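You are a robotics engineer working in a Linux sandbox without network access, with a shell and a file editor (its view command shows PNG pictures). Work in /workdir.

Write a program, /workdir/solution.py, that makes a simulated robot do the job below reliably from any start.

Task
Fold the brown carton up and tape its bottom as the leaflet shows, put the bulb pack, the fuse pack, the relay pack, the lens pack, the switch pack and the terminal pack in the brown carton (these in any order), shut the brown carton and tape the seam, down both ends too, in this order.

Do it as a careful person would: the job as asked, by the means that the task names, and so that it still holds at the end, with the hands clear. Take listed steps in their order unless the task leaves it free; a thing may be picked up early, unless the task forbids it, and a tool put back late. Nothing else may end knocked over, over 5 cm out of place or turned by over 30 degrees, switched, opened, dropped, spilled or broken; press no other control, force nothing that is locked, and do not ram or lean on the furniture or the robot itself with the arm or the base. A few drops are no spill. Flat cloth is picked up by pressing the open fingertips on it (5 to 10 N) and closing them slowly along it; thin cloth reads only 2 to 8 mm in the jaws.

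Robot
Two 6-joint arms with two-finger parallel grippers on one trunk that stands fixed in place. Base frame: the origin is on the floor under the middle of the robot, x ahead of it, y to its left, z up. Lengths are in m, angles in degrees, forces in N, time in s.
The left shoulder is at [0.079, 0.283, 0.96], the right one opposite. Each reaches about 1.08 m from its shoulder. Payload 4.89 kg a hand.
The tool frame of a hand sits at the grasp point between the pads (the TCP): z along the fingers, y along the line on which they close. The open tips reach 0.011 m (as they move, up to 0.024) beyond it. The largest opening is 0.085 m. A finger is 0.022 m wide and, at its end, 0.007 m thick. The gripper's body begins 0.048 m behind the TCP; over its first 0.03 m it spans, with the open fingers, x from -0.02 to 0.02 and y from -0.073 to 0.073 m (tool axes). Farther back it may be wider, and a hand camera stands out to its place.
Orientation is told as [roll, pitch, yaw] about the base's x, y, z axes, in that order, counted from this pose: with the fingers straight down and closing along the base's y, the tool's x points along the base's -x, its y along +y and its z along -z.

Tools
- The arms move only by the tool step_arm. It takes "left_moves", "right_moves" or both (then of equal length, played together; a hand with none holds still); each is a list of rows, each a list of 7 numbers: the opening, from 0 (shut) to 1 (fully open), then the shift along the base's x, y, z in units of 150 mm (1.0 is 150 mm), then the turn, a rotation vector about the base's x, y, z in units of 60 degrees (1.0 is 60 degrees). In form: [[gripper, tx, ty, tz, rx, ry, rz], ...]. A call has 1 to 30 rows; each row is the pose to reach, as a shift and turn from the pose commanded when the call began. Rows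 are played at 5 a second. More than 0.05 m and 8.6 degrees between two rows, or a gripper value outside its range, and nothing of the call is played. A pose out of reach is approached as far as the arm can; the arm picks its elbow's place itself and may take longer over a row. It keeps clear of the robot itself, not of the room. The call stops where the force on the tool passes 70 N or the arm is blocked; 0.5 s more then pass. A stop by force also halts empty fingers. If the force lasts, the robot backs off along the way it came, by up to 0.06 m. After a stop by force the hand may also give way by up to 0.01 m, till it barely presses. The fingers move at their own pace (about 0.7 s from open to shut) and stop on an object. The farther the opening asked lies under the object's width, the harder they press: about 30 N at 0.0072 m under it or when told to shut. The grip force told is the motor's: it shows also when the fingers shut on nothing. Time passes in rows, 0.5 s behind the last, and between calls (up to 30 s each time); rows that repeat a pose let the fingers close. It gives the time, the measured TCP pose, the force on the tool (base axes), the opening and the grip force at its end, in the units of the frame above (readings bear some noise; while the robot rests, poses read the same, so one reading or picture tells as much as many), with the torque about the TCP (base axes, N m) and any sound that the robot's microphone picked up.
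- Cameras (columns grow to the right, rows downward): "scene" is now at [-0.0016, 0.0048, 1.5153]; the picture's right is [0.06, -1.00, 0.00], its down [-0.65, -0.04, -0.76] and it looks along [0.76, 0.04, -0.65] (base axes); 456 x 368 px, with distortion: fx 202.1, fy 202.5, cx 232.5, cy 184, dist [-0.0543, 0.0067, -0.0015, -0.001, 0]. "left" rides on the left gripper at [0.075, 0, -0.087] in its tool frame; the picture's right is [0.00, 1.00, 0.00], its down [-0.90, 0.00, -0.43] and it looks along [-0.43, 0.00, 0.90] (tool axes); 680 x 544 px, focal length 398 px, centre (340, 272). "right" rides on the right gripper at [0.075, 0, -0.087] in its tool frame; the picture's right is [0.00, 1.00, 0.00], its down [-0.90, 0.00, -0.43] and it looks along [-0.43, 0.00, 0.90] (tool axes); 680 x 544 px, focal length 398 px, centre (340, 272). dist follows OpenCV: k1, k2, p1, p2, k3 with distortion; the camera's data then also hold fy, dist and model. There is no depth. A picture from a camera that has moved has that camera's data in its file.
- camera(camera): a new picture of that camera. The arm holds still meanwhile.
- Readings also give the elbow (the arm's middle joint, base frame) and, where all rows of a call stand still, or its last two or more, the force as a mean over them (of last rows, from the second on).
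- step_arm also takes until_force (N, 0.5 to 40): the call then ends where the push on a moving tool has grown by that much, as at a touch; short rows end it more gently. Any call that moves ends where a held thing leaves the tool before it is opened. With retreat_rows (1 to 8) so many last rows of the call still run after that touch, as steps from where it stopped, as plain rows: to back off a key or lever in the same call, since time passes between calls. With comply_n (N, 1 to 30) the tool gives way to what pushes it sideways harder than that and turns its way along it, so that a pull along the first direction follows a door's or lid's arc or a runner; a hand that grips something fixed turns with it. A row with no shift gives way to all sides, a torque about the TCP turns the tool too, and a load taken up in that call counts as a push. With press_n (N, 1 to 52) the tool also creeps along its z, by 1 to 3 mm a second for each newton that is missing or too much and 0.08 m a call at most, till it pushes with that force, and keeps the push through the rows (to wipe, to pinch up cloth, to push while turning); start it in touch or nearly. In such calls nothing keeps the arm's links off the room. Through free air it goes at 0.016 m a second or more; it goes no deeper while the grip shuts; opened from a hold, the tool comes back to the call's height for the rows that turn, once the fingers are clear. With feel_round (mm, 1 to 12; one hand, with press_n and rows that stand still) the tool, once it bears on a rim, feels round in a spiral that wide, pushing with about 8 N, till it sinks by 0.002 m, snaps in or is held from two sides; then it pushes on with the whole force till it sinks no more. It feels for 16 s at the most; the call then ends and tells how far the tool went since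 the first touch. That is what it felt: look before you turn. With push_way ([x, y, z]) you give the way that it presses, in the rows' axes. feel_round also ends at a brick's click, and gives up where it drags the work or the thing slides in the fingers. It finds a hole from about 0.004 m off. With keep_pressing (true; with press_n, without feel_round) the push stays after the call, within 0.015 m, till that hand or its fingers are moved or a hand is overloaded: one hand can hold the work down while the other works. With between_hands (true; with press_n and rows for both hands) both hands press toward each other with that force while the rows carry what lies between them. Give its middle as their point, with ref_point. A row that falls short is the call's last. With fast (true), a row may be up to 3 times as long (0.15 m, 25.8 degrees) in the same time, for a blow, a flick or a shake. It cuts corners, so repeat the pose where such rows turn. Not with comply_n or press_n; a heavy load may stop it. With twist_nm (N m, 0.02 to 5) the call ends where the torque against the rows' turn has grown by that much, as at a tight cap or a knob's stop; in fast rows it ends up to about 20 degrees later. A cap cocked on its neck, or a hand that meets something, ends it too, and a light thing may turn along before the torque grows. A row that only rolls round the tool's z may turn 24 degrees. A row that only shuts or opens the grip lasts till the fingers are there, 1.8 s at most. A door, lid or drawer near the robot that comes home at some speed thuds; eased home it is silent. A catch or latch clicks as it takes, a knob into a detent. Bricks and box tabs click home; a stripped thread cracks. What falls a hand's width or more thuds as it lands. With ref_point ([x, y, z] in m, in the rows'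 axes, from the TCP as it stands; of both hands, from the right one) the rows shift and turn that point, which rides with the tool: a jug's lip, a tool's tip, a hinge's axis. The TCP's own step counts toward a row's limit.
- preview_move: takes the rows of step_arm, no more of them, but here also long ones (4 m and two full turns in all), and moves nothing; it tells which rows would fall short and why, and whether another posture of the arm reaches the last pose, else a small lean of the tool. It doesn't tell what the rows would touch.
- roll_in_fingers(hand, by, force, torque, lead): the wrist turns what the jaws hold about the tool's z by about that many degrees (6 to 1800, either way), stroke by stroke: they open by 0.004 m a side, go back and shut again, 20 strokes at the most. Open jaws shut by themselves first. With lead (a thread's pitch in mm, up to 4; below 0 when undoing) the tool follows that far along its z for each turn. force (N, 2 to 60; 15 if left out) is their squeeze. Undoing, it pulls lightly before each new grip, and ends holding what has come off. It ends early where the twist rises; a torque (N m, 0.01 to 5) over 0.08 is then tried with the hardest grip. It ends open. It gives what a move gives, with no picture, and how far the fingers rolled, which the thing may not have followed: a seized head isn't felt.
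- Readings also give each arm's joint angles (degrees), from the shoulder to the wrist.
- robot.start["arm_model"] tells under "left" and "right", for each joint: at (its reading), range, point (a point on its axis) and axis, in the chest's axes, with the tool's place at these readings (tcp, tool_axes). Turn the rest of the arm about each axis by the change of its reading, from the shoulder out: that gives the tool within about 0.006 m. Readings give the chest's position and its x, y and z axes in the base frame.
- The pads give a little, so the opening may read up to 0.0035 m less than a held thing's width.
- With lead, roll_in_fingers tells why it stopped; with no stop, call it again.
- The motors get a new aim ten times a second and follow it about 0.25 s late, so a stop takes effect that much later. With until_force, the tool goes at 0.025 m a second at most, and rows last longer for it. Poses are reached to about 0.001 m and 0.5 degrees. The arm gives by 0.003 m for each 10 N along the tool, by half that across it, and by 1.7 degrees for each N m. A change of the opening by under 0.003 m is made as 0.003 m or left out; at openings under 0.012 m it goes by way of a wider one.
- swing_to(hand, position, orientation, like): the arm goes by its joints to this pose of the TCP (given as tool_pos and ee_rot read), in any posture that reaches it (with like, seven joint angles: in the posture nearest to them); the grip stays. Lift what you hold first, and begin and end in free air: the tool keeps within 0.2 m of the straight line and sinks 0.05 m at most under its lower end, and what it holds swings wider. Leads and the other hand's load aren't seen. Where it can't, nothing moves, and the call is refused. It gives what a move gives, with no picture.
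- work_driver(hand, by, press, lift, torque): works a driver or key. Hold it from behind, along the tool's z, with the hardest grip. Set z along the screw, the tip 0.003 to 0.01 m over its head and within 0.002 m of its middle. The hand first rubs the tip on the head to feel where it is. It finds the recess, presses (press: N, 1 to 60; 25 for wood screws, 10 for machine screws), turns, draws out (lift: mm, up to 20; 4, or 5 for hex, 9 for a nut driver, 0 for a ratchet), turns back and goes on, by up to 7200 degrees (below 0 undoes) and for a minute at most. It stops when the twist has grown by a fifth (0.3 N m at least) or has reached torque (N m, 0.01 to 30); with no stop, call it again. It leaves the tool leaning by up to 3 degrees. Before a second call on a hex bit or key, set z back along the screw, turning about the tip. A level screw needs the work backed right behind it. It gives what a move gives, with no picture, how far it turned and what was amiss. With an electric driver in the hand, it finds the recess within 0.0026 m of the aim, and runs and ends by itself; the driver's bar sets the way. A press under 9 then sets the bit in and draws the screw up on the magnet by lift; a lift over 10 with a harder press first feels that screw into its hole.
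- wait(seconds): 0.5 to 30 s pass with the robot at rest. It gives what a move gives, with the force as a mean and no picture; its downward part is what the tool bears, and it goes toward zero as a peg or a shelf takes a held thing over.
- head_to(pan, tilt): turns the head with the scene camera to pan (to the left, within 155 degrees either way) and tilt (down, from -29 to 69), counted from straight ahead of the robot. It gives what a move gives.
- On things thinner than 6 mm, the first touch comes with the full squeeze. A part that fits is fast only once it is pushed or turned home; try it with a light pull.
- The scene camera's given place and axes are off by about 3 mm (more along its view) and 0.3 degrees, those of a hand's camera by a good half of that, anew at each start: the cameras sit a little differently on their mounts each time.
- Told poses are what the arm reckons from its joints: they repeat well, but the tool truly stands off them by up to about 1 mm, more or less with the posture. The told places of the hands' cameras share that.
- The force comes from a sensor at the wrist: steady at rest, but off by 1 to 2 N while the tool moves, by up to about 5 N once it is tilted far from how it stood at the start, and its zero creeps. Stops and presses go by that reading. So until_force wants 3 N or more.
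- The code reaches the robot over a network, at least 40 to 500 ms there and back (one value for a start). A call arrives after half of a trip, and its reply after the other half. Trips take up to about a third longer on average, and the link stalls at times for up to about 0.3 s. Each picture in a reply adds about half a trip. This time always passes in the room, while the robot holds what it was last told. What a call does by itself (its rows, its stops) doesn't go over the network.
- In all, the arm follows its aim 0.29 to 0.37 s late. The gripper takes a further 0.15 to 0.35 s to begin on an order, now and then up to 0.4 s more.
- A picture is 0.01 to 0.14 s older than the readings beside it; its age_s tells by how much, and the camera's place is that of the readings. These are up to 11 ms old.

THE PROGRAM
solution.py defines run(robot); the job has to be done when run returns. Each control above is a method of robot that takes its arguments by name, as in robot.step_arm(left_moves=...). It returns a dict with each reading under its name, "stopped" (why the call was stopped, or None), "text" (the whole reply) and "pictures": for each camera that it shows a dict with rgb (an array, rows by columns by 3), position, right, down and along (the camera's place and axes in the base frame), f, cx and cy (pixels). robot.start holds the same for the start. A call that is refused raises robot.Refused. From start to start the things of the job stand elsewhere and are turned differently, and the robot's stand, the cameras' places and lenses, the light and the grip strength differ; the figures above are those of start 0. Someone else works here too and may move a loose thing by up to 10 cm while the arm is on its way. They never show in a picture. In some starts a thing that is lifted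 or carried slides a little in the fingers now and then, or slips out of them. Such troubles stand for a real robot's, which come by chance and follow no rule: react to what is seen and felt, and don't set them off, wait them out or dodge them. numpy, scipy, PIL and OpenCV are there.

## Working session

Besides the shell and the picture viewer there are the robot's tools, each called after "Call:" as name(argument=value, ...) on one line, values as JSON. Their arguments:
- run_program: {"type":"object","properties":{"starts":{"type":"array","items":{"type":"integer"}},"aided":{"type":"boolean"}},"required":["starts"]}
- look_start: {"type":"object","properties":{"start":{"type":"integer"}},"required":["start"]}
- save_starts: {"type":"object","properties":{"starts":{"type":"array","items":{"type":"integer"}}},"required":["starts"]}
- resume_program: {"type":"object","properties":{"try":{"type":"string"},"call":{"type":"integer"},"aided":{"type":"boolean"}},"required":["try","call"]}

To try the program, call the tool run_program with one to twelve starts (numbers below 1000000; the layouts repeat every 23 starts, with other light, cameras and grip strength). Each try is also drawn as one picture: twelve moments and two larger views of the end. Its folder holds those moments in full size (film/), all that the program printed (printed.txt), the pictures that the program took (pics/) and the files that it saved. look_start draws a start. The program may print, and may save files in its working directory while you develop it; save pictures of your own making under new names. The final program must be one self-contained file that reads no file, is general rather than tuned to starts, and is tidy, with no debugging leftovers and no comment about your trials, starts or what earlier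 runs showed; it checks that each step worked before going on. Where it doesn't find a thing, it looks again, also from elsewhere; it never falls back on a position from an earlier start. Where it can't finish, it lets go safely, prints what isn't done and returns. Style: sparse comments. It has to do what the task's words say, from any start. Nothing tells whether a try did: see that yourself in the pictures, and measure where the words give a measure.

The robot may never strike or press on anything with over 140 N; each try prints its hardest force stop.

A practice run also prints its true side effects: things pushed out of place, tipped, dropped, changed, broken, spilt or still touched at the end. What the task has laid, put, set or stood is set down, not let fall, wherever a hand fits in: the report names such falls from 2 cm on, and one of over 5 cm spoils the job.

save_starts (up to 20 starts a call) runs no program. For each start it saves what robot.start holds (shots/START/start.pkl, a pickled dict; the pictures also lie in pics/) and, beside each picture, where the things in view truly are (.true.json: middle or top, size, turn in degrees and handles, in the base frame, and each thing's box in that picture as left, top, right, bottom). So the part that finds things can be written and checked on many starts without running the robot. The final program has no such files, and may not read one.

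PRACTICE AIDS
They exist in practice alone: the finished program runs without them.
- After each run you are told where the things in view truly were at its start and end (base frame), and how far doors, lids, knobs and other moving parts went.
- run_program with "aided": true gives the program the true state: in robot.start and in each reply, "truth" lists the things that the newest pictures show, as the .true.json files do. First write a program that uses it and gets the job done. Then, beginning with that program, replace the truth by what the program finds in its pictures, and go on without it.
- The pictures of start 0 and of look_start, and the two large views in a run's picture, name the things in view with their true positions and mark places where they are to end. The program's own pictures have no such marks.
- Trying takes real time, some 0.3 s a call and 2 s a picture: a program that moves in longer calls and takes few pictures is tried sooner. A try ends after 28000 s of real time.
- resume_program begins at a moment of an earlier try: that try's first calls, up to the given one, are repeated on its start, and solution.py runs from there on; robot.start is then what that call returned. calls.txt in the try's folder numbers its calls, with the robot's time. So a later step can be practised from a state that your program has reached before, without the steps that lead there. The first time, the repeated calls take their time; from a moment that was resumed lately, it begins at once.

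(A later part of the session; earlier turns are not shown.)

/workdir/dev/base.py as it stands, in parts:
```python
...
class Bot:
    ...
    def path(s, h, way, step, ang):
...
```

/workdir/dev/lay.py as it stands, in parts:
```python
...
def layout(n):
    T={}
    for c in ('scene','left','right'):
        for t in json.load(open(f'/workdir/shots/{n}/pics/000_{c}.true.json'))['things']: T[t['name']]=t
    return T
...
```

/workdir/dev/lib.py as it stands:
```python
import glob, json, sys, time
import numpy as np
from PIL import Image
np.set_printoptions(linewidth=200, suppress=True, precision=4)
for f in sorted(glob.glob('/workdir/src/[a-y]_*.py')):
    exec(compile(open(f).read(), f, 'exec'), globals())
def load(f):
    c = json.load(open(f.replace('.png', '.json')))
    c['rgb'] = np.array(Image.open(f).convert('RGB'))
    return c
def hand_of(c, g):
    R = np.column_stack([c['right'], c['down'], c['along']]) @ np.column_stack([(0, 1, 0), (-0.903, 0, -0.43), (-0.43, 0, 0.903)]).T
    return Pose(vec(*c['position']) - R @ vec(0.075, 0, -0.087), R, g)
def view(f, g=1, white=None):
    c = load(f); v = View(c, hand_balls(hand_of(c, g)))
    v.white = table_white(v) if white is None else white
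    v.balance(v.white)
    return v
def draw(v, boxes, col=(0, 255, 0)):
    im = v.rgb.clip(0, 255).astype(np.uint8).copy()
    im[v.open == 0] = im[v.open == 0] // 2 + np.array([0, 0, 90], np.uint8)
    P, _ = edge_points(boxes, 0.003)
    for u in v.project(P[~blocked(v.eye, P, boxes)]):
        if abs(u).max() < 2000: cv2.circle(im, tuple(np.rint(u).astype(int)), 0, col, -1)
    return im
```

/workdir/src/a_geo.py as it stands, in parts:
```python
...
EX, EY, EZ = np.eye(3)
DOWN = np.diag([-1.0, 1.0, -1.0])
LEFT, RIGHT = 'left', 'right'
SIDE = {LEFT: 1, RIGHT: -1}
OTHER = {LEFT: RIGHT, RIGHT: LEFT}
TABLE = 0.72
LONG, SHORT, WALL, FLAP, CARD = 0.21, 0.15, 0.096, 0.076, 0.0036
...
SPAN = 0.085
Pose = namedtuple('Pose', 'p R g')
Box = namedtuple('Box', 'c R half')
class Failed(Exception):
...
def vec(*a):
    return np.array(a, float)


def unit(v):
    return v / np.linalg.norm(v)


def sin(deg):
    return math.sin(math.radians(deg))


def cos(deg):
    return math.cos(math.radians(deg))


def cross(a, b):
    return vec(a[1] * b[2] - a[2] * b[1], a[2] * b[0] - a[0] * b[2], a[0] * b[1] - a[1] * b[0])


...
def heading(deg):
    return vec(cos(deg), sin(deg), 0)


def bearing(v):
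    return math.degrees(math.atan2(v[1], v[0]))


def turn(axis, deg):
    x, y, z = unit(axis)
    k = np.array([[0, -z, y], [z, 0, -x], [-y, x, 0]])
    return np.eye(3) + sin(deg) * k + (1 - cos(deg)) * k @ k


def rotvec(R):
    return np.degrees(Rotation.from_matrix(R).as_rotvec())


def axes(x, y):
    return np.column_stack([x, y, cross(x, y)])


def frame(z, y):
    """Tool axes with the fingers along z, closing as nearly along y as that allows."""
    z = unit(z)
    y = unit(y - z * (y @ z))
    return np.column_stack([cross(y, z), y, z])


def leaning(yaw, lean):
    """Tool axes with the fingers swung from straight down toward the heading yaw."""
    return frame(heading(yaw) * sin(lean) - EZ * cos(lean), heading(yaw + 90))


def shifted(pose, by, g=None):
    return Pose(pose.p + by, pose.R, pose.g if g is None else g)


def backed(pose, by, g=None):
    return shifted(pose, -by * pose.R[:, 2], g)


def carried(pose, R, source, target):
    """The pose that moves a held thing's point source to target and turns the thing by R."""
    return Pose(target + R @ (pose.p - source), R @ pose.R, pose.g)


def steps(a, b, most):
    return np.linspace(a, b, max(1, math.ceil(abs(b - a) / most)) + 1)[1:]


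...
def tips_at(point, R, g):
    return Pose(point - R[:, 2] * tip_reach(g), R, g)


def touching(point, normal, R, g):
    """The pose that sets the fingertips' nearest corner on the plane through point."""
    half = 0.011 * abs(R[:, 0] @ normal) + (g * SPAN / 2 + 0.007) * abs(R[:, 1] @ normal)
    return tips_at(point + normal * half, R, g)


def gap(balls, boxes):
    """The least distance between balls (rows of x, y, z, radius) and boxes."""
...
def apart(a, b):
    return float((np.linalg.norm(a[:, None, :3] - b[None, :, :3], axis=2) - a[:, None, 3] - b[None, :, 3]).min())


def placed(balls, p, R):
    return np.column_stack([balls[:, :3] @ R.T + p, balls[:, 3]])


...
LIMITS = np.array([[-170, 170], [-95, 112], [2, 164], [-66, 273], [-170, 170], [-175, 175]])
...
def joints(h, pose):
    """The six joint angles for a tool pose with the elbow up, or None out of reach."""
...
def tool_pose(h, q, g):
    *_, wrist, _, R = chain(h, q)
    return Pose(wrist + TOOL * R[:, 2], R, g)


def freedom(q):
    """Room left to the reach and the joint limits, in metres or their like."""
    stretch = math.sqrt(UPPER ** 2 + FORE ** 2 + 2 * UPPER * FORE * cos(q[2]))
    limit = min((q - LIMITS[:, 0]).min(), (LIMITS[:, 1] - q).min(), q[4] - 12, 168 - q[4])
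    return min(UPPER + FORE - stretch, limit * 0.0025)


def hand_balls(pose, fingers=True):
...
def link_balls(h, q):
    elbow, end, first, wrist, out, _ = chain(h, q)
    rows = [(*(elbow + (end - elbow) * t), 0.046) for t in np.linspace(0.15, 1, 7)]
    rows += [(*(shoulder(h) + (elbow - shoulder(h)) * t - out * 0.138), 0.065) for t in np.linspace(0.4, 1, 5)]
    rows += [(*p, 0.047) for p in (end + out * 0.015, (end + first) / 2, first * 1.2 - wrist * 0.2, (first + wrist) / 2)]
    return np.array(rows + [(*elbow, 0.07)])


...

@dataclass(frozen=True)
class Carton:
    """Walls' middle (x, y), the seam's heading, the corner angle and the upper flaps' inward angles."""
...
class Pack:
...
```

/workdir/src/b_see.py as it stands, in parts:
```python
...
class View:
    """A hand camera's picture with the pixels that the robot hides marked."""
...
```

```bash
cd /workdir; python3 - <<'E'
import re
s=open('src/a_geo.py').read()
old=s[s.index('@dataclass(frozen=True)\nclass Carton'):s.index('@dataclass(frozen=True)\nclass Pack')]
new='''FLAPS = {'near': ('short', -1), 'far': ('short', 1), 'right': ('long', -1), 'left': ('long', 1)}


@dataclass(frozen=True)
class Carton:
    """The walls' middle, the seam's heading, the corner angle and how far the upper flaps are folded in.

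    The seam runs along e from the near flap to the far one, and f points to the left of it."""
    x: float
    y: float
    yaw: float
    stance: str = 'inverted'
    corner: float = 90.0
    near: float = 0.0
    far: float = 0.0
    right: float = 0.0
    left: float = 0.0

    @property
    def e(self):
        return heading(self.yaw)

    @property
    def f(self):
        return heading(self.yaw + 90)

    @property
    def middle(self):
        height = {'flat': 0, 'inverted': FLAP + WALL / 2, 'side': CARD + SHORT / 2, 'upright': CARD + WALL / 2}
        return vec(self.x, self.y, TABLE + height[self.stance])

    def at(self, e, f, z):
        return self.middle + self.e * e + self.f * f + EZ * z

    def on_lid(self, e, f, z):
        return self.at(e, f, WALL / 2 + CARD + z)

    def crease(self, name):
        """Middle, direction and outward normal of an upper flap's crease."""
        kind, k = FLAPS[name]
        d = heading(self.yaw + self.corner)
        if kind == 'long':
            return self.middle + k * d * SHORT / 2 + EZ * WALL / 2, self.e, k * self.f
        return self.at(k * LONG / 2, 0, WALL / 2 - 0.004), d, k * cross(d, EZ)

    def flap(self, name, angle=None):
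        """The crease's middle and direction, the way up the flap and its outer normal."""
        angle = getattr(self, name) if angle is None else angle
        crease, along, out = self.crease(name)
        return crease, along, EZ * cos(angle) - out * sin(angle), out * cos(angle) + EZ * sin(angle)

    def boxes(self):
        e, f, mid, R = self.e, self.f, self.middle, axes(self.e, self.f)
        if self.stance == 'flat':
            layers = (-0.075, 0.105, 0.124, 0.0018, 0.0018), (0.075, 0.105, 0.124, 0.009, 0.003), (-0.105, 0.075, 0.12, 0.0075, 0.003)
            return [Box(mid + e * s + EZ * z, R, vec(a, b, c)) for s, a, b, z, c in layers]
        if self.stance == 'side':
            return [Box(mid - f * (FLAP - CARD) / 2, R, vec(LONG / 2 + CARD, (WALL + FLAP + CARD) / 2, SHORT / 2 + CARD))]
        out = []
        for name, (kind, _) in FLAPS.items():
            half = (LONG if kind == 'long' else SHORT) / 2
            crease, along, normal = self.crease(name)
            out.append(Box(vec(*crease[:2], (TABLE + crease[2]) / 2) + normal * CARD / 2, np.column_stack([along, normal, EZ]),
                           vec(half + 0.002, CARD / 2, (crease[2] - TABLE) / 2)))
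            *_, up, normal = self.flap(name)
            out.append(Box(crease + up * FLAP / 2 + normal * CARD / 2, np.column_stack([along, normal, up]),
                           vec(half - 0.001, CARD / 2, FLAP / 2)))
        return out


'''
open('src/a_geo.py','w').write(s.replace(old,new))
E
cat > src/c_arms.py <<'E'


# ---------------------------------------------------------------- moving

def between(a, b, step, angle):
    """Poses from a (left out) to b in even steps, with b's opening."""
    swing = Rotation.from_matrix(b.R @ a.R.T).as_rotvec()
    count = max(1, math.ceil(max(math.dist(a.p, b.p) / step, math.degrees(np.linalg.norm(swing)) / angle) - 1e-6))
    return [Pose(a.p + (b.p - a.p) * i / count, Rotation.from_rotvec(swing * i / count).as_matrix() @ a.R, b.g)
            for i in range(1, count + 1)]


def arm_balls(h, q, pose, load=None, fingers=True):
    parts = [link_balls(h, q), hand_balls(pose, fingers)]
    return np.vstack(parts if load is None else parts + [placed(load, pose.p, pose.R)])


def margin(ways, boxes, work=(), load=None, least=-1.0):
    """The least room that the arms have along their ways; only the fingers may meet the work.

    Gives up as soon as it is below least."""
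    room, before = 1.0, {}
    for i in range(max(map(len, ways.values()))):
        arms = []
        for h, way in ways.items():
            pose = way[min(i, len(way) - 1)]
            q = joints(h, pose)
            if q is None or np.abs(q - before.get(h, q)).max() > 170:
                return -1.0
            before[h] = q
            room = min(room, freedom(q))
            if room < least:
                return room
            arms.append(arm_balls(h, q, pose, (load or {}).get(h)))
            room = min(room, gap(arms[-1], boxes), gap(arm_balls(h, q, pose, fingers=False), work))
        if len(arms) == 2:
            room = min(room, apart(*arms) - 0.01)
        if room < least:
            break
    return room


def choose(options, rate, enough=0.012, need=-0.003):
    """The first option that is rated enough, or else the best one."""
    best, top = None, need
    for option in options:
        room = rate(option, top)
        if room > top:
            best, top = option, room
            if room >= enough:
                break
    if best is None:
        raise Failed('there is no room for the arms')
    return best


def raised(q, by):
    return q - vec(0, by, 0, by, 0, 0)


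def joint_way(h, stops, g, step=0.04):
    """The joint angles and poses along straight joint moves."""
    way = []
    for a, b in zip(stops, stops[1:]):
        d = np.abs(b - a)
        length = d[0] + d[1] + 0.7 * d[2] + 0.3 * (d[3] + d[4])
        swing = d[0] + abs((b - a) @ vec(0, 1, 1, -1, 0, 0)) + d[4] + d[5]
        count = max(1, math.ceil(max(math.radians(length) * 0.75 / step, swing / 10)))
        way += [a + (b - a) * i / count for i in range(1, count + 1)]
    return [(q, tool_pose(h, q, g)) for q in way]


class Arms:
    """The robot, with the poses last asked of its hands and the balls round what they carry."""

    def __init__(self, robot):
        self.robot, self.reading = robot, robot.start
        self.aim = {h: self.pose(h) for h in SIDE}
        self.load = dict.fromkeys(SIDE)
        self.heard = []

    def pose(self, h):
        R = Rotation.from_euler('xyz', self.reading[h + '_ee_rot'], degrees=True).as_matrix() @ DOWN
        return Pose(vec(*self.reading[h + '_tool_pos']), R, min(1.0, max(0.0, self.width(h) / SPAN)))

    def width(self, h):
        return self.reading[h + '_gripper_width']

    def force(self, h):
        return vec(*self.reading[h + '_force'])

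    def angles(self, h):
        return np.delete(vec(*self.reading[h + '_joint angles']), 2)

    def balls(self, h):
        return arm_balls(h, self.angles(h), self.pose(h), self.load[h])

    def note(self, reading):
        self.reading = reading
        self.heard += re.findall(r'heard: (.*)', reading['text'])

    def wait(self, seconds=0.5):
        self.note(self.robot.wait(seconds=seconds))

    def play(self, ways, step=0.04, angle=8, guard=None):
        """Plays the hands' ways together, pose by pose; tells whether they got to the end."""
        rows = {h: [] for h in ways}
        for i in range(max(map(len, ways.values()))):
            pairs = {h: (rows[h][-1] if rows[h] else self.aim[h], way[min(i, len(way) - 1)]) for h, way in ways.items()}
            count = max(len(between(a, b, step, angle)) for a, b in pairs.values())
            for h, (a, b) in pairs.items():
                swing = np.linalg.norm(rotvec(b.R @ a.R.T))
                part = between(a, b, math.dist(a.p, b.p) / count + 1e-9, swing / count + 1e-9)
                rows[h] += part + [b] * (count - len(part))
        done, total = 0, len(next(iter(rows.values())))
        while done < total:
            moves = {h + '_moves': [[float(v) for v in (r.g, *(r.p - self.aim[h].p) / 0.15, *rotvec(r.R @ self.aim[h].R.T) / 60)]
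                                    for r in way[done:done + 30]] for h, way in rows.items()}
            self.note(self.robot.step_arm(**moves, **({'until_force': guard} if guard else {})))
            why = self.reading['stopped']
            short = [h for h in ways if re.search(h + ' hand (out of reach|would meet)', self.reading['text'])]
            self.aim.update({h: way[done:done + 30][-1] for h, way in rows.items()})
            for h in SIDE if why else short:
                self.aim[h] = self.pose(h)._replace(g=self.aim[h].g)
            row = re.search(r'row (\d+)', why or '')
            if row and 'left the tool' in why:
                done += max(1, int(row.group(1)) - 1)
            elif why or short:
                return False
            else:
                done += 30
        return True

    def both(self, left, right, **how):
        if not self.play({LEFT: left, RIGHT: right}, **how):
            raise Failed('the hands were stopped')

    def move(self, h, *way, **how):
        if not self.play({h: way}, **how):
            raise Failed(f'the {h} hand was stopped')

    def grip(self, **openings):
        self.play({h: [self.aim[h]._replace(g=g)] * 3 for h, g in openings.items()})

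    def route(self, h, goal, boxes):
        """A way through free air to goal, arching as little as will do."""
        first, last, other = joints(h, self.aim[h]), joints(h, goal), self.balls(OTHER[h])
        if last is None:
            raise Failed('a place is out of reach')
        first = self.angles(h) if first is None else first
        g = max(goal.g, self.aim[h].g)

        def room(q, pose):
            balls = arm_balls(h, q, pose, self.load[h])
            return min(gap(balls, boxes), apart(balls, other) - 0.01)

        def rate(way, least):
            found = 1.0
            for q, pose in way:
                # close to its ends, a way need not have more room than they have
                slack = max(0.0, *(0.03 - r - 0.25 * math.dist(pose.p, p) for p, r in ends))
                found = min(found, room(q, pose) + slack, 1.0 if (q > LIMITS[:, 0]).all() else -1.0)
                if found < least:
                    break
            return found

        ends = [(pose.p, room(q, pose._replace(g=g))) for q, pose in ((first, self.aim[h]), (last, goal))]
        rest = joints(h, REST[h])
        arches = sorted(itertools.product((0, 5, 10, 17, 26), repeat=2), key=sum)
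        stops = ([first] + [raised(first, a)] * (a > 0) + via + [raised(last, b)] * (b > 0) + [last]
                 for via in ([], [raised((first + last) / 2, 20)], [rest]) for a, b in arches)
        way = choose((joint_way(h, s, goal.g) for s in stops), rate, enough=0.027, need=0.008)
        return [pose for _, pose in way[:-1]] + [goal]

    def look(self, *hands):
        self.wait()
        views = []
        for h in hands:
            reply = self.robot.camera(camera=h)
            self.note(reply)
            views.append(View(reply['pictures'][h], np.vstack([self.balls(LEFT), self.balls(RIGHT)])))
        return views


REST = {LEFT: Pose(vec(0.58, 0.3, 1.15), DOWN, 1.0), RIGHT: Pose(vec(0.58, -0.55, 1.15), DOWN, 1.0)}
E
cat > /tmp/t2.py <<'E'
exec(open('/workdir/dev/lib.py').read())
rng=np.random.default_rng(0); worst=0
for h in SIDE:
    for _ in range(300):
        q=rng.uniform([-60,-20,20,0,15,-170],[60,60,140,220,165,170])
        p=tool_pose(h,q,1); q2=joints(h,p)
        if q2 is None or abs(q2-q).max()>1e-3: print(h,q,q2)
t=time.time()
for _ in range(200): margin({LEFT:[REST[LEFT]],RIGHT:[REST[RIGHT]]},Carton(.8,0,-45).boxes(),Carton(.8,0,-45).boxes())
print((time.time()-t)/200, joints(LEFT,REST[LEFT]),joints(RIGHT,REST[RIGHT]))
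E
python3 /tmp/t2.py | tail; grep -h "out of reach\|would meet" -r runs/*/printed.txt | cut -c1-260 | sort | uniq | head -5; grep -h "left the tool" -r runs/*/printed.txt | cut -c1-260 | head -3
```

```text
right [ 20.5526 -16.0798  41.5579 137.4424  78.3759 -67.282 ] None
right [ 17.3897 -11.5823  31.4201  32.243  100.5451 -61.5379] None
right [ 10.8975 -11.4418  30.6063  68.9175  28.3325 -41.3397] None
right [-58.609  -12.5003  37.9382 216.0698 115.1126  47.6315] None
right [ 49.0844  -9.5991  25.9694 156.5706  41.4298 -68.7871] None
right [  1.7622 -10.3025  35.01   125.5054 124.5959 -47.067 ] None
right [-48.5274 -10.161   23.7621 133.234  130.8665  -3.4575] None
right [-20.6018 -15.0262  46.8355 132.8305  22.2318 160.2504] None
right [  59.4859   -8.7035   26.0382   92.3545   54.8681 -113.7968] None
0.0011237263679504395 [-1.5476  3.3244 85.5479 88.8723 90.     -1.5476] [-28.5137   3.6509  85.1999  88.8507  90.     -28.5137]
SHORT ['left hand out of reach, approached as far as the arm can: row 6 (row 6: the arm would meet the other arm; short by 0.008 m and 7.0 degrees)']
SHORT ['left_tool_pos: [0.7658, 0.0779, 0.9064]', 'left_joint angles: [9.8, 41.2, 0.0, 71.6, 116.0, 70.0, -80.7]', 'right_tool_pos: [0.5728, -0.1277, 0.8051]', 'right_joint angles: [28.3, 70.9, 0.0, 112.5, 272.6, 119.6, -70.6]', 'right hand out of reach, appro
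SHORT ['right hand out of reach, approached as far as the arm can: row 1 (row 1: joint 3 at its end (1 is at the shoulder); short by 0.008 m and 1.0 degrees)']
SHORT ['right hand out of reach, approached as far as the arm can: row 1 (row 1: joint 3 at its end (1 is at the shoulder); short by 0.02 m and 2.0 degrees)']
SHORT ['right hand out of reach, approached as far as the arm can: row 1 (row 1: joint 3 at its end (1 is at the shoulder); short by 0.031 m and 0.0 degrees)']
rel t38 L p[0.8589, 0.0308, 0.7496] F[0.8, 1.3, 2.8] w0.0525 R p[0.8186, -0.2896, 0.8694] F[0.1, 0.0, -0.3] w0.0509 stopped in row 4 (left hand): the held thing left the tool; the commanded pose is now the measured one
60 t31 L p[0.8569, 0.0091, 0.7371] F[1.7, 3.4, 9.2] w0.0784 R p[0.7397, -0.0798, 0.8725] F[-2.0, -1.3, -4.5] w0.0259 stopped in row 8 (right hand): the held thing left the tool; the commanded pose is now the measured one
rel t40 L p[0.6325, -0.1388, 0.8587] F[2.3, 1.1, -1.0] w0.0035 R p[0.7506, -0.3422, 0.7542] F[-0.6, -0.5, -0.2] w0.0672 stopped in row 7 (right hand): the held thing left the tool; the commanded pose is now the measured one
```

```bash
cd /workdir; for r in 023 024 025; do echo == $r; ls runs/${r}_start0/pics | tr '\n' ' ' | cut -c1-400; echo; head -c 1500 runs/${r}_start0/printed.txt; done; cat dev/mont.py
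```

```text
== 023
125_left.json 125_left.png 127_right.json 127_right.png 133_right.json 133_right.png 135_left.json 135_left.png 136_right.json 136_right.png 

press t148 L p[0.7461, -0.0943, 0.9123] F[2.0, -1.3, 18.4] w0.0707 R p[0.7824, -0.1972, 1.0432] F[-0.8, 0.0, -3.2] w0.0000 
press | ([0.731, -0.188, 0.844], -44.0, 90) bbf=88.1 bw=91.4 fbf=90.3 lbf=90.0 ltf=-0.5 lw=88.6 rbf=90.0 rw=88.6 
{'name': 'red tape gun', 'centre': [0.884, -0.423, 0.995], 'size': [0.307, 0.125, 0.058], 'yaw': 0.0, 'tilt': 5, 'foot_top_z': [0.952, 1.039], 'handles': [[0.791, -0.44, 1.004]]}
ready t163 r [0.9498, -0.2957, 1.0242] F [-1.5, -0.1, -7.5] M [0.3, -0.33, -0.11] w0.0221 
ready | ([0.733, -0.186, 0.844], -44.0, 90) bbf=90.3 bw=91.6 fbf=90.3 lbf=90.0 ltf=-0.5 lw=88.4 rbf=90.0 
{'name': 'red tape gun', 'centre': [0.952, -0.299, 0.97], 'size': [0.307, 0.125, 0.058], 'yaw': 151.0, 'tilt': 86, 'foot_top_z': [0.804, 1.136], 'handles': [[0.962, -0.299, 1.064]]}
ready | ([0.733, -0.186, 0.844], -44.0, 90) bbf=90.3 bw=91.6 fbf=90.3 lbf=90.0 ltf=-0.5 lw=88.4 rbf=90.0 
== 024
138_right.json 138_right.png 141_left.json 141_left.png 143_left.json 143_left.png 145_left.json 145_left.png 147_left.json 147_left.png 149_left.json 149_left.png 152_left.json 152_left.png 154_left.json 154_left.png 156_left.json 156_left.png 

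near t164 r [0.9405, -0.2835, 1.0228] F [-1.3, -0.2, -7.3] M [0.3, -0.32, -0.09] w0.0221 
    L [2.0, -1.1, 16.8]
    | ([0.733, -0.186, 0.844], -44.0, 90) bbf=90.3 bw=91.6 fbf=90.3 lbf=90.0 ltf=-0.5 lw=88.4 rbf=90.0 
    ([0.945, -0.284, 0.969], 137.0, 90)
touch t167 r [0.9284, -0.2719, 1.023] F [0.4, -2.8, -6.9] M [-0.08, -0.67, -0.13] w0.0221 
    L [1.9, -0.9, 17.1]
    | ([0.733, -0.186, 0.844], -44.0, 90) bbf=90.3 bw=91.7 fbf=90.3 lbf=90.0 ltf=-0.5 lw=88.3 rbf=90.0 
    ([0.934, -0.273, 0.969], 135.0, 90)
press t168 r [0.926, -0.27, 1.0231] F [2.2, -4.3, -7.1] M [-0.21, -0.94, -0.12] w0.0221 
    L [1.7, -0.5, 17.1]
    | ([0.733, -0.186, 0.844], -43.0, 90) bbf=90.3 bw=91.7 fbf=90.3 lbf=90.0 ltf=-0.5 lw=88.3 rbf=90.0 
    ([0.932, -0.271, 0.969], 135.0, 90)
up t170 r [0.9261, -0.2699, 1.0478] F [1.4, -3.6, -8.1] M [-0.18, -0.91, -0.15] w0.0221 ['heard: rip']
    L [0.5, 0.1, 17.1]
    | ([0.733, -0.186, 0.844], -43.0, 90) bbf=90.3 bw=91.8 fbf=90.3 lbf=90.0 ltf=-0.5 lw=88.2 rbf=90.0 
    ([0.932, -0.271, 0.994], 135.0, 90)
rim t172 r [0.9259, -0.2696, 1.0711] F [1.5, -3.2, -7.4] M [-0.22, -0.83, -0.16] w0.0221 ['heard: rip']
    L [0.8, 0.0, 16.9]
    | ([0.733, -0.186, 0.844], -43.0, 90) bbf=90.3 bw=91.8 fbf=90.3 lbf=90.0 ltf=-0.5 lw=88.2 rbf=90.0 
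    ([0.932, -0.271, 1.017], 135.0, 90)
corner t177 r [0.8852, -0.231, 1.0965] F [1.0, -3.1, -4.2] M [-0.11, -0.83, -0.15] w0.0221 ['heard: rip']
    L [2.0, -0.2, 17.1]
    | ([0.733, -0.186, 0.844], -43.0, 90) bbf=90.3 bw=9== 025
158_left.json 158_left.png 160_left.json 160_left.png 162_left.json 162_left.png 164_left.json 164_left.png 167_left.json 167_left.png 170_left.json 170_left.png 173_left.json 173_left.png 175_left.json 175_left.png 

[[-0.28  0.9   0.32]
 [ 0.6   0.43 -0.68]
 [-0.75 -0.   -0.66]]
LEFT TOOL stopped in row 1 (left hand): the held thing left the tool; the commanded pose is now the measured one
lifted t183 r [0.8367, -0.1834, 1.0976] F [-1.6, -0.7, -7.0] M [0.4, -0.36, -0.05] w0.0221 ['stopped in row 1 (left hand): the held thing left the tool; the commanded pose is now the measured one']
    | ([0.732, -0.186, 0.844], -43.0, 90) bbf=90.3 bw=91.8 fbf=90.3 lbf=90.0 ltf=-0.5 lw=88.2 rbf=90.0 
left off t185 r [0.8373, -0.183, 1.0979] F [-1.9, -0.2, -8.3] M [0.38, -0.43, -0.11] w0.0221 
    | ([0.732, -0.187, 0.844], -43.0, 90) bbf=90.3 bw=91.8 fbf=90.3 lbf=90.0 lw=88.2 rbf=90.0 rw=88.2 
top t190 r [0.7508, -0.1005, 1.1] F [-1.1, -1.1, 0.3] M [0.16, -0.79, -0.06] w0.0221 ['heard: rip, rip, rip']
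    | ([0.732, -0.187, 0.844], -43.0, 90) bbf=90.3 bw=91.8 fbf=90.3 lbf=90.0 ltf=-0.5 lw=88.2 rbf=90.0 
top t196 r [0.6534, -0.0067, 1.0799] F [-2.3, -1.4, -2.5] M [-0.08, -1.03, -0.03] w0.0221 ['heard: rip, rip, rip, rip']
    | ([0.729, -0.184, 0.846], -43.0, 90) bbf=90.3 bw=91.8 fbf=90.3 lbf=90.0 ltf=-0.5 lw=88.2 rbf=90.0 
corner t204 r [0.5871, 0.0573, 1.006] F [-2.5, -1.7, -0.2] M [-0.65, -1.53, 0.18] w0.0224 
    | ([0.727, -0.183, 0.847], -43.0, 90) bbf=90.3 bw=91.8 fbf=90.3 lbf=90.0 ltf=-0.5 lw=88.2 rbf=90.0 
down t207 r [0.587, 0.0574, 0.9836] F [-2.4, -0.2, 2.1] M [-0.94, -1.94, 0.33] w0.0259 
    | ([0.732, -0.188, 0.844], -43.0, 90) bbf=90.3 bw=91.8 fbf=90.3 lbf=90.0 ltf=-0.5 lw=88.2 
down t20import sys,glob
from PIL import Image, ImageDraw
# mont.py out cols scale files...
out,cols,sc=sys.argv[1],int(sys.argv[2]),float(sys.argv[3])
fs=sys.argv[4:]
ims=[Image.open(f).convert('RGB') for f in fs]
w=int(680*sc);h=int(544*sc)
rows=(len(ims)+cols-1)//cols
M=Image.new('RGB',(w*cols,h*rows))
for i,(im,f) in enumerate(zip(ims,fs)):
    k=min(w/im.width,h/im.height)
    im=im.resize((int(im.width*k),int(im.height*k)),Image.LANCZOS)
    ImageDraw.Draw(im).text((3,3),'/'.join(f.split('/')[-3:]).replace('/pics',''),fill=(255,255,0))
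    M.paste(im,((i%cols)*w,(i//cols)*h))
M.save(out)
```

```bash
cd /workdir; python3 dev/mont.py /tmp/m.png 2 1 runs/023_start0/pics/135_left.png runs/023_start0/pics/136_right.png runs/023_start0/pics/133_right.png runs/024_start0/pics/156_left.png
```

```text
(no output)
```

View /tmp/m.png

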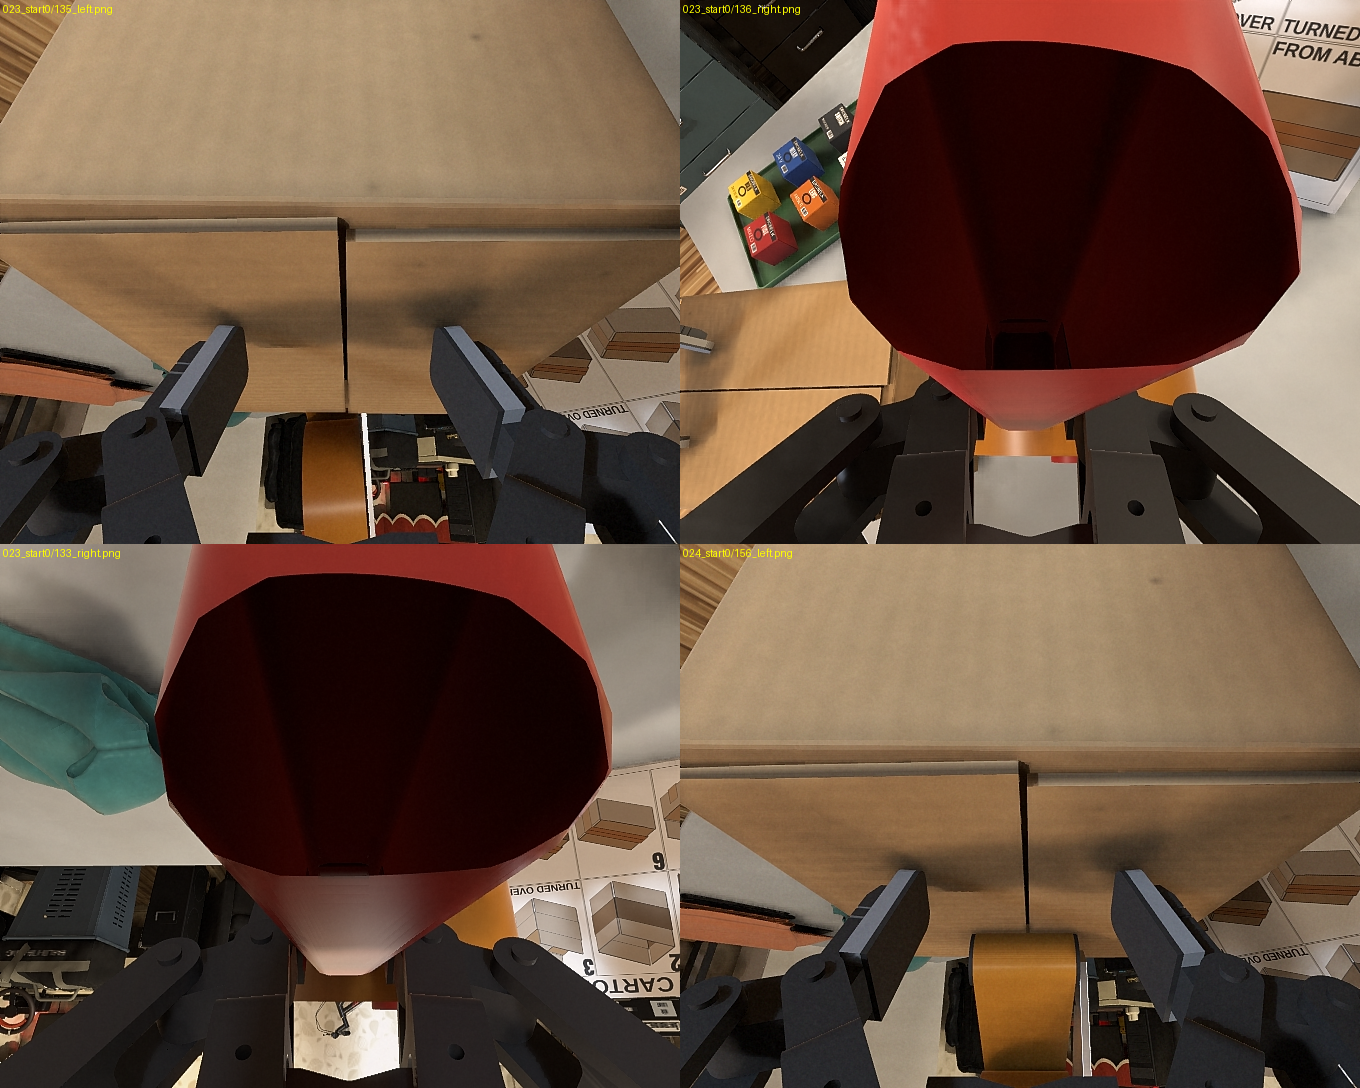

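```bash
cd /workdir; cat > src/d_ways.py <<'E'


# ---------------------------------------------------------------- the hands' ways
# Each plan is a dict of stages, and each stage gives the poses for one hand or for both.

def up(pose, by, g=None):
    return shifted(pose, EZ * by, g)


def pinching(carton, name, angle, along, reach, lean, flip, g=0.0):
    """Fingers on both faces of a flap, reach from its crease, swung by lean along it."""
    crease, way, rise, normal = carton.flap(name, angle)
    R = frame(way * sin(lean) - rise * cos(lean), normal * flip)
    return tips_at(crease + way * along + rise * reach + normal * CARD / 2, R, 0)._replace(g=g)


def pushing(carton, name, angle, along, reach, R, g, off=0.0, face=1):
    """Fingertips on the outer (or inner) face of a flap."""
    crease, way, rise, normal = carton.flap(name, angle)
    return touching(crease + way * along + rise * reach + normal * (CARD * (face > 0) + off * face), normal * face, R, g)


def pitched(yaw, pitch):
    """Tool axes for a flap that points at the robot: one finger under it, the camera to the right."""
    f = heading(yaw + 90)
    return frame(f * cos(pitch) - EZ * sin(pitch), -EZ * cos(pitch) - f * sin(pitch))


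def opening_plan(flat, lean):
    """The left hand pins the lower wall at its end crease; the right lifts the upper wall by its flap."""
    e = flat.e

    def pin(corner, press):
        normal = EZ * cos(corner) - e * sin(corner)
        edge = flat.at(-0.18, 0, CARD) + 0.009 * (e * cos(corner) + EZ * sin(corner))
        edge += normal * (CARD + max(0.0, 0.022 * sin(corner - lean)) - press)
        return tips_at(edge + 0.011 * (e * cos(lean) + EZ * sin(lean)), leaning(flat.yaw, lean), 0.85)

    def scoop(out, z):
        R = pitched(flat.yaw, 35)
        return tips_at(flat.at(0.005, -out, z) - R[:, 1] * 0.3 * SPAN / 2, R, 0.3)

    def hold(corner, pitch, g=0.0):
        R = pitched(flat.yaw, pitch)
        crease = flat.at(0.005 - SHORT * (1 - cos(corner)), -WALL / 2, 1.5 * CARD + SHORT * sin(corner))
        return tips_at(crease - R[:, 2] * (FLAP - 0.028), R, 0)._replace(g=g)

    rising, falling = [12, 16, *range(20, 91, 5)], (80, 70, 60, 50, 40, 35)
    return {
        'hover': {LEFT: [pin(2, -0.1)], RIGHT: [scoop(0.16, 0.09)]},
        'near': {LEFT: [pin(2, -0.01)], RIGHT: [scoop(0.135, 0.0065)]},
        'pin': {LEFT: [pin(2, 0.008)]},
        'scoop': {RIGHT: [scoop(*at) for at in ((0.12, 0.0065), (0.116, 0.011), (0.105, 0.012), (0.098, 0.016), (0.098, 0.026))]},
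        'reach': {RIGHT: [hold(9, 22, 0.15)]},
        'open': {LEFT: [pin(c, max(0.001, 0.008 - c * 0.00015)) for c in rising] + [pin(c, 0) for c in falling],
                 RIGHT: [hold(c + 1, max(0.0, 25 - c * 0.4)) for c in rising] + [hold(c, 0) for c in falling]},
        'leave': {LEFT: [shifted(pin(35, 0), EZ * 0.03 - e * 0.02), shifted(pin(35, 0), EZ * 0.15 - e * 0.1)]},
    }


def standing_plan(start, carton):
    """Swings the carton that the right hand holds level by a flap till it hangs, and stands it on its other flaps."""
    goal = pinching(carton, 'left', 0, -0.07, FLAP - 0.028, 0, -1)
    yaw = bearing(start.R[:, 0])
    return {
        'swing': {RIGHT: [Pose(start.p + EZ * 0.08, pitched(yaw, 10), 0),
                          Pose(goal.p + EZ * 0.035 - carton.f * 0.04, pitched((yaw + 2 * carton.yaw) / 3, 60), 0), up(goal, 0.02)]},
        'stand': {RIGHT: [goal]},
        'leave': {RIGHT: [up(goal, 0.07, 0.3)]},
    }


def squaring_plan(carton, goal, beyond, lean, bend, left, right):
    """Both hands take the short flaps, shear the tube beyond square and set it down square at goal."""
    def hands(state, lift, g=0.0, out=0.0):
        return [up(pinching(state, name, -out, k * 0.012, FLAP - 0.034, -k * lean, flip, g), lift)
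                for name, k, flip in (('near', -1, left), ('far', 1, right))]

    def stage(*pairs):
        return dict(zip(SIDE, map(list, zip(*pairs))))

    def mixed(t):
        return replace(goal, x=carton.x + (goal.x - carton.x) * t, y=carton.y + (goal.y - carton.y) * t,
                       yaw=carton.yaw + (goal.yaw - carton.yaw) * t, corner=carton.corner + (beyond - carton.corner) * t)

    return {
        'hover': stage(hands(carton, 0.06, 0.3)),
        'reach': stage(hands(carton, 0, 0.3)),
        'shear': stage(hands(carton, 0.008), *(hands(mixed(t), 0.008, out=bend * min(1.0, 2 * t)) for t in steps(0, 1, 0.06)),
                       *(hands(replace(goal, corner=c), 0.008, out=bend) for c in steps(beyond, 90, 6)), hands(goal, 0, out=bend)),
        'leave': stage([backed(pose, 0.05) for pose in hands(goal, 0, 0.6, bend)]),
    }


def short_flaps_plan(carton, beyond, lean, left, right):
    """Both short flaps are pushed in together, far enough to stay low."""
    plan = {'hover': {}, 'fold': {}, 'leave': {}}
    for h, name, flip in ((LEFT, 'near', left), (RIGHT, 'far', right)):
        out, angle = carton.crease(name)[2], getattr(carton, name)
        R = frame(-EZ * cos(lean) - out * sin(lean), cross(out, EZ) * flip)
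        first = pushing(carton, name, angle, 0, 0.05, R, 0.3, 0.018)
        fold = [pushing(carton, name, a, 0, 0.05, R, 0.3) for a in (*np.linspace(angle, beyond, 17), *np.linspace(beyond, 55, 9))]
        plan['hover'][h], plan['fold'][h], plan['leave'][h] = [backed(first, 0.06)], [first] + fold, [backed(fold[-1], 0.08)]
    return plan


def tip_reach_on_flap(angle):
    return 0.055 - 0.015 * max(0.0, angle - 45) / 45


def straddling(carton, angle, off=0.0):
    """The open left hand with one finger on the left flap; at 90 degrees it stands across the seam."""
    crease, way, rise, normal = carton.flap('left', angle)
    tip = crease - way * 0.04 + rise * tip_reach_on_flap(angle) + normal * (CARD + off)
    return tips_at(tip - carton.f * 0.4 * SPAN + EZ * 0.011 * sin(35), leaning(carton.yaw, 35), 0.8)


def long_flaps_plan(carton):
    """The left flap is laid over the short ones while these are held down; then both long ones are shut and held."""
    def pinch(angle, g=0.0):
        return pinching(carton, 'left', angle, -0.078, 0.046, 60, 1, g)

    def push(angle, off=0.0):
        return pushing(carton, 'right', angle, 0.05, tip_reach_on_flap(angle), leaning(carton.yaw + 90, 25), 0, off)

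    press = touching(carton.on_lid(0, -0.022, -0.0096), EZ, leaning(carton.yaw + 90, 10), 1)
    return {
        'hover': {LEFT: [backed(pinch(carton.left, 0.4), 0.06)], RIGHT: [up(press, 0.11)]},
        'reach': {LEFT: [pinch(carton.left, 0.4)]},
        'press': {RIGHT: [up(press, 0.045), press]},
        'lay': {LEFT: [pinch(a) for a in steps(carton.left, 60, 8)]},
        'cross': {RIGHT: [up(press, 0.11), up(push(carton.right, 0.018), 0.06), push(carton.right, 0.018)]},
        'shut right': {RIGHT: [push(a) for a in (carton.right, *steps(carton.right, 96, 8))]},
        'ease': {LEFT: [pinch(a) for a in (50, 42, 35)]},
        'change': {LEFT: [backed(pinch(35, 0.25), 0.07), up(backed(pinch(35, 0.25), 0.06), 0.05),
                          up(straddling(carton, 28, 0.015), 0.05), straddling(carton, 28, 0.015)]},
        'shut left': {LEFT: [straddling(carton, a) for a in steps(20, 90, 8)] + [up(straddling(carton, 90), -0.009)]},
        'leave': {RIGHT: [up(push(96), 0.08)]},
    }


Hold = namedtuple('Hold', 'roller R')


def gun_hold(lean, grip=vec(0.045, 0, 0.004)):
    """The roller and the gun's axes in the tool frame, with the fingers swung by lean toward the head."""
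    R = leaning(0, lean).T
    return Hold(R @ (ROLLER - grip), R)


def rolling(carton, hold, along, high, tilt, aside=0.0):
    """The right hand with the roller's middle at a place over the seam and the gun swung by tilt from hanging."""
    ahead = carton.e * sin(tilt) - EZ * cos(tilt)
    R = axes(ahead, cross(ahead, carton.f)) @ hold.R.T
    return Pose(carton.on_lid(along, aside, high) - R @ hold.roller, R, 0)


def taping_plan(carton, hold, lean, far=0.0, near=0.0, aside=0.0):
    """Up the far wall, along the seam and down the near wall; far and near add to the press on these walls."""
    def gun(*places):
        return {RIGHT: [rolling(carton, hold, *place, aside) for place in places]}

    z = unit(carton.e - carton.f) * sin(lean) - EZ * cos(lean)
    side = touching(carton.on_lid(0, 0.06, -0.008), EZ, frame(z, cross(z, carton.f)), 0)
    a, b, top, low = 0.114 - far, -0.112 + near, 0.0075, -0.06
    return {
        'show': {**gun((0.15, 0.02, 0)), LEFT: [up(straddling(carton, 90), -0.009)]},
        'behind': gun((0.145, -0.02, -15), (0.135, low, -15)),
        'far wall': gun((a, low, -15)),
        'rise': gun((a, -0.002, -15), *((a - 0.009 * (1 - cos(t)), top - 0.0095 * (1 - sin(t)), t / 6 - 15) for t in (20, 45, 70, 90)),
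                    (0.04, top, 0)),
        'change': {LEFT: [up(straddling(carton, 90), 0.025), Pose(carton.on_lid(-0.07, 0.06, 0.06), side.R, 0), up(side, 0.035), side]},
        'seam': gun((-0.03, top, 15), (-0.1, top, 35)),
        'corner': gun((-0.112, top, 40), (-0.124, 0.002, 45), (-0.126, -0.008, 50), (-0.124, -0.012, 55)),
        'near wall': gun((b, -0.012, 55)),
        'sink': gun((b, low, 55)),
        'part': gun((-0.17, low, 55), (-0.17, 0.09, 45)),
        'leave': {LEFT: [backed(side, 0.06)]},
    }


def tipped(carton):
    """The carton after a quarter turn about its seam that brings its top to the left."""
    return replace(carton, stance='side' if carton.stance == 'inverted' else 'upright', near=0, far=0, left=0, right=0)


def tipping_way(carton, goal, h, slant, swing, flip, press):
    """One hand's share in squeezing the end walls and giving the carton a quarter turn."""
    out = -SIDE[h] * carton.e
    away = EZ * cos(swing) - carton.f * sin(swing)
    R = frame(-out * cos(slant) - away * sin(slant), cross(away, out) * flip)
    wall = touching(carton.middle + out * (LONG / 2 + CARD) + away * 0.012, out, R, 0.6)
    held = shifted(wall, -out * press)

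    def at(t, lift):
        angle = 90 * t
        R = turn(EZ, (goal.yaw - carton.yaw) * t) @ turn(carton.e, -angle)
        below = WALL / 2 + FLAP if carton.stance == 'inverted' else SHORT / 2 + CARD
        beside = SHORT / 2 + CARD if carton.stance == 'inverted' else WALL / 2 + CARD
        middle = carton.middle + (goal.middle - carton.middle) * t
        middle[2] = TABLE + below * cos(angle) + beside * sin(angle) + lift
        return carried(held, R, carton.middle, middle)

    carry = [at(0, 0.012)] + [at(t, 0.022) for t in steps(0, 0.93, 0.06)] + [at(1, 0.012)]
    out_then = -SIDE[h] * goal.e
    return {'hover': [shifted(wall, out * 0.03 + EZ * 0.03)], 'near': [shifted(wall, out * 0.008)], 'squeeze': [held],
            'carry': carry, 'set': [at(1, 0)], 'leave': [shifted(at(1, 0), out_then * 0.025), shifted(at(1, 0.05), out_then * 0.035)]}


def joined(left, right):
    return {stage: {LEFT: left[stage], RIGHT: right[stage]} for stage in left}


def spreading_plan(carton, lean, flip):
    """The long flaps are pushed outward together from inside, so that a hand fits between them."""
    ways = []
    for h, name, along in ((LEFT, 'left', -0.05), (RIGHT, 'right', 0.04)):
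        k = SIDE[h]
        z = (carton.e * sin(lean) if h == LEFT else -carton.e * sin(15)) - EZ * cos(lean if h == LEFT else 15)
        R = frame(z, carton.f * (1 if h == LEFT else flip))
        angle = getattr(carton, name)
        first = pushing(carton, name, angle, along, 0.05, R, 0, 0.014, -1)
        spread = [pushing(carton, name, a, along, 0.05, R, 0, 0, -1) for a in (*np.linspace(angle, -65, 9), -50, -35, -20)]
        ways.append({'hover': [backed(first, 0.06)], 'spread': [first] + spread, 'leave': [backed(spread[-1], 0.07)]})
    return joined(*ways)


def flattened(plan):
    """The poses of all stages in turn, with a resting hand's pose repeated."""
    ways = {h: [] for stage in plan.values() for h in stage}
    for stage in plan.values():
        count = max(map(len, stage.values()))
        for h, way in ways.items():
            part = stage.get(h) or way[-1:]
            way += part + part[-1:] * (count - len(part))
    return ways
E
cat > dev/worlds.py <<'E'
exec(open('/workdir/dev/lib.py').read())
sys.path.insert(0,'/workdir/dev'); from lay import layout
def world(n):
    T=layout(n); P={k[:-5]:t for k,t in T.items() if k.endswith('pack')}
    c=T.get('brown carton'); tr=T.get('green packing tray'); g=T.get('red tape gun')
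    if c is None: return None
    C=np.array([t['centre'][:2] for t in P.values()])
    if tr is None: tr=dict(centre=C.mean(0).tolist(),yaw=T['bulb pack']['yaw'])
    flat=Carton(*(vec(*c['centre'][:2])+0.075*heading(c['yaw'])[:2]),c['yaw'],'flat')
    tray=Box(vec(*tr['centre'][:2],TABLE+0.006),turn(EZ,tr['yaw']),vec(0.095,0.13,0.006))
    gun=g and Gun(*g['handles'][0][:2],g['yaw'])
    return flat,tray,gun,{k:Pack(*t['centre'][:2],t['yaw'],TABLE+0.004) for k,t in P.items()}
if __name__=='__main__':
    for n in range(20):
        w=world(n)
        if w: print(n,np.round([w[0].x,w[0].y,w[0].yaw],3),w[1].c[:2],round(bearing(w[1].R[:,0])),w[2])
        else: print(n,None)
E
python3 dev/worlds.py; cat shots/2/pics/000_scene.true.json | head -c 1500
```

```text
0 [  0.834  -0.168 -97.   ] [0.877 0.177] -101 None
1 [   0.738   -0.251 -111.   ] [0.7655 0.0937] -82 None
2 [  0.855  -0.34  -90.   ] [0.862 0.012] 93 None
3 None
4 None
5 [  0.768  -0.255 -92.   ] [0.751 0.105] 165 None
6 [  0.842  -0.373 -97.   ] [0.879 0.01 ] 117 None
7 [  0.841  -0.195 -97.   ] [0.8195 0.2017] 172 None
8 [  0.804  -0.201 -96.   ] [0.75  0.143] 7 None
9 [  0.841  -0.221 -91.   ] [0.9125 0.1673] -106 None
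10 [   0.78    -0.208 -114.   ] [0.77  0.164] 170 None
11 [  0.734  -0.284 -78.   ] [0.712 0.103] 165 None
12 [  0.718  -0.329 -86.   ] [0.8022 0.0682] 43 None
13 [  0.821  -0.132 -45.   ] [0.827 0.232] -106 None
14 [  0.874  -0.255 -83.   ] [0.8675 0.1073] -108 None
15 [  0.762  -0.203 -93.   ] [0.787 0.121] 98 None
16 [  0.859  -0.303 -97.   ] [0.877 0.041] 85 None
17 None
18 None
19 [   0.808   -0.249 -102.   ] [0.826 0.073] -101 None
{"time_s": 0.0, "things": [{"name": "brown carton", "centre": [0.855, -0.265, 0.722], "size": [0.21, 0.096, 0.004], "yaw": -90.0, "tilt": 0, "foot_top_z": [0.72, 0.723]}, {"name": "bulb pack", "centre": [0.942, -0.03, 0.742], "size": [0.052, 0.042, 0.036], "yaw": 93.0, "tilt": 0, "foot_top_z": [0.724, 0.76], "box": [232, 218, 242, 228]}, {"name": "brown carton inside", "top": [0.813, -0.265, 0.798], "size": [0.198, 0.138], "yaw": -90.0}, {"name": "fuse pack", "centre": [0.942, 0.056, 0.742], "size": [0.052, 0.042, 0.036], "yaw": 88.0, "tilt": 0, "foot_top_z": [0.724, 0.76], "box": [217, 218, 227, 228]}, {"name": "relay pack", "centre": [0.862, -0.031, 0.742], "size": [0.052, 0.042, 0.036], "yaw": 92.0, "tilt": 0, "foot_top_z": [0.724, 0.76], "box": [232, 227, 242, 238]}, {"name": "lens pack", "centre": [0.862, 0.055, 0.742], "size": [0.052, 0.042, 0.036], "yaw": 95.0, "tilt": 0, "foot_top_z": [0.724, 0.76], "box": [216, 227, 227, 238]}, {"name": "switch pack", "centre": [0.782, -0.032, 0.742], "size": [0.052, 0.042, 0.036], "yaw": 89.0, "tilt": 0, "foot_top_z": [0.724, 0.76], "box": [232, 238, 243, 250]}, {"name": "terminal pack", "centre": [0.782, 0.054, 0.742], "size": [0.052, 0.042, 0.036], "yaw": 91.0, "tilt": 0, "foot_top_z": [0.724, 0.76], "box": [215, 238, 226, 250]}, {"name": "brown carton back bottom flap", "centre": [0.769, -0.415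, 0.731], "handles": [[0.739, -0.449, 0.731]], "moves": "turns", "axis": [0.0, -1.0, 0.0], "pivot": [0.807, -0.415, 0.731], "now": 0.0, "s
```

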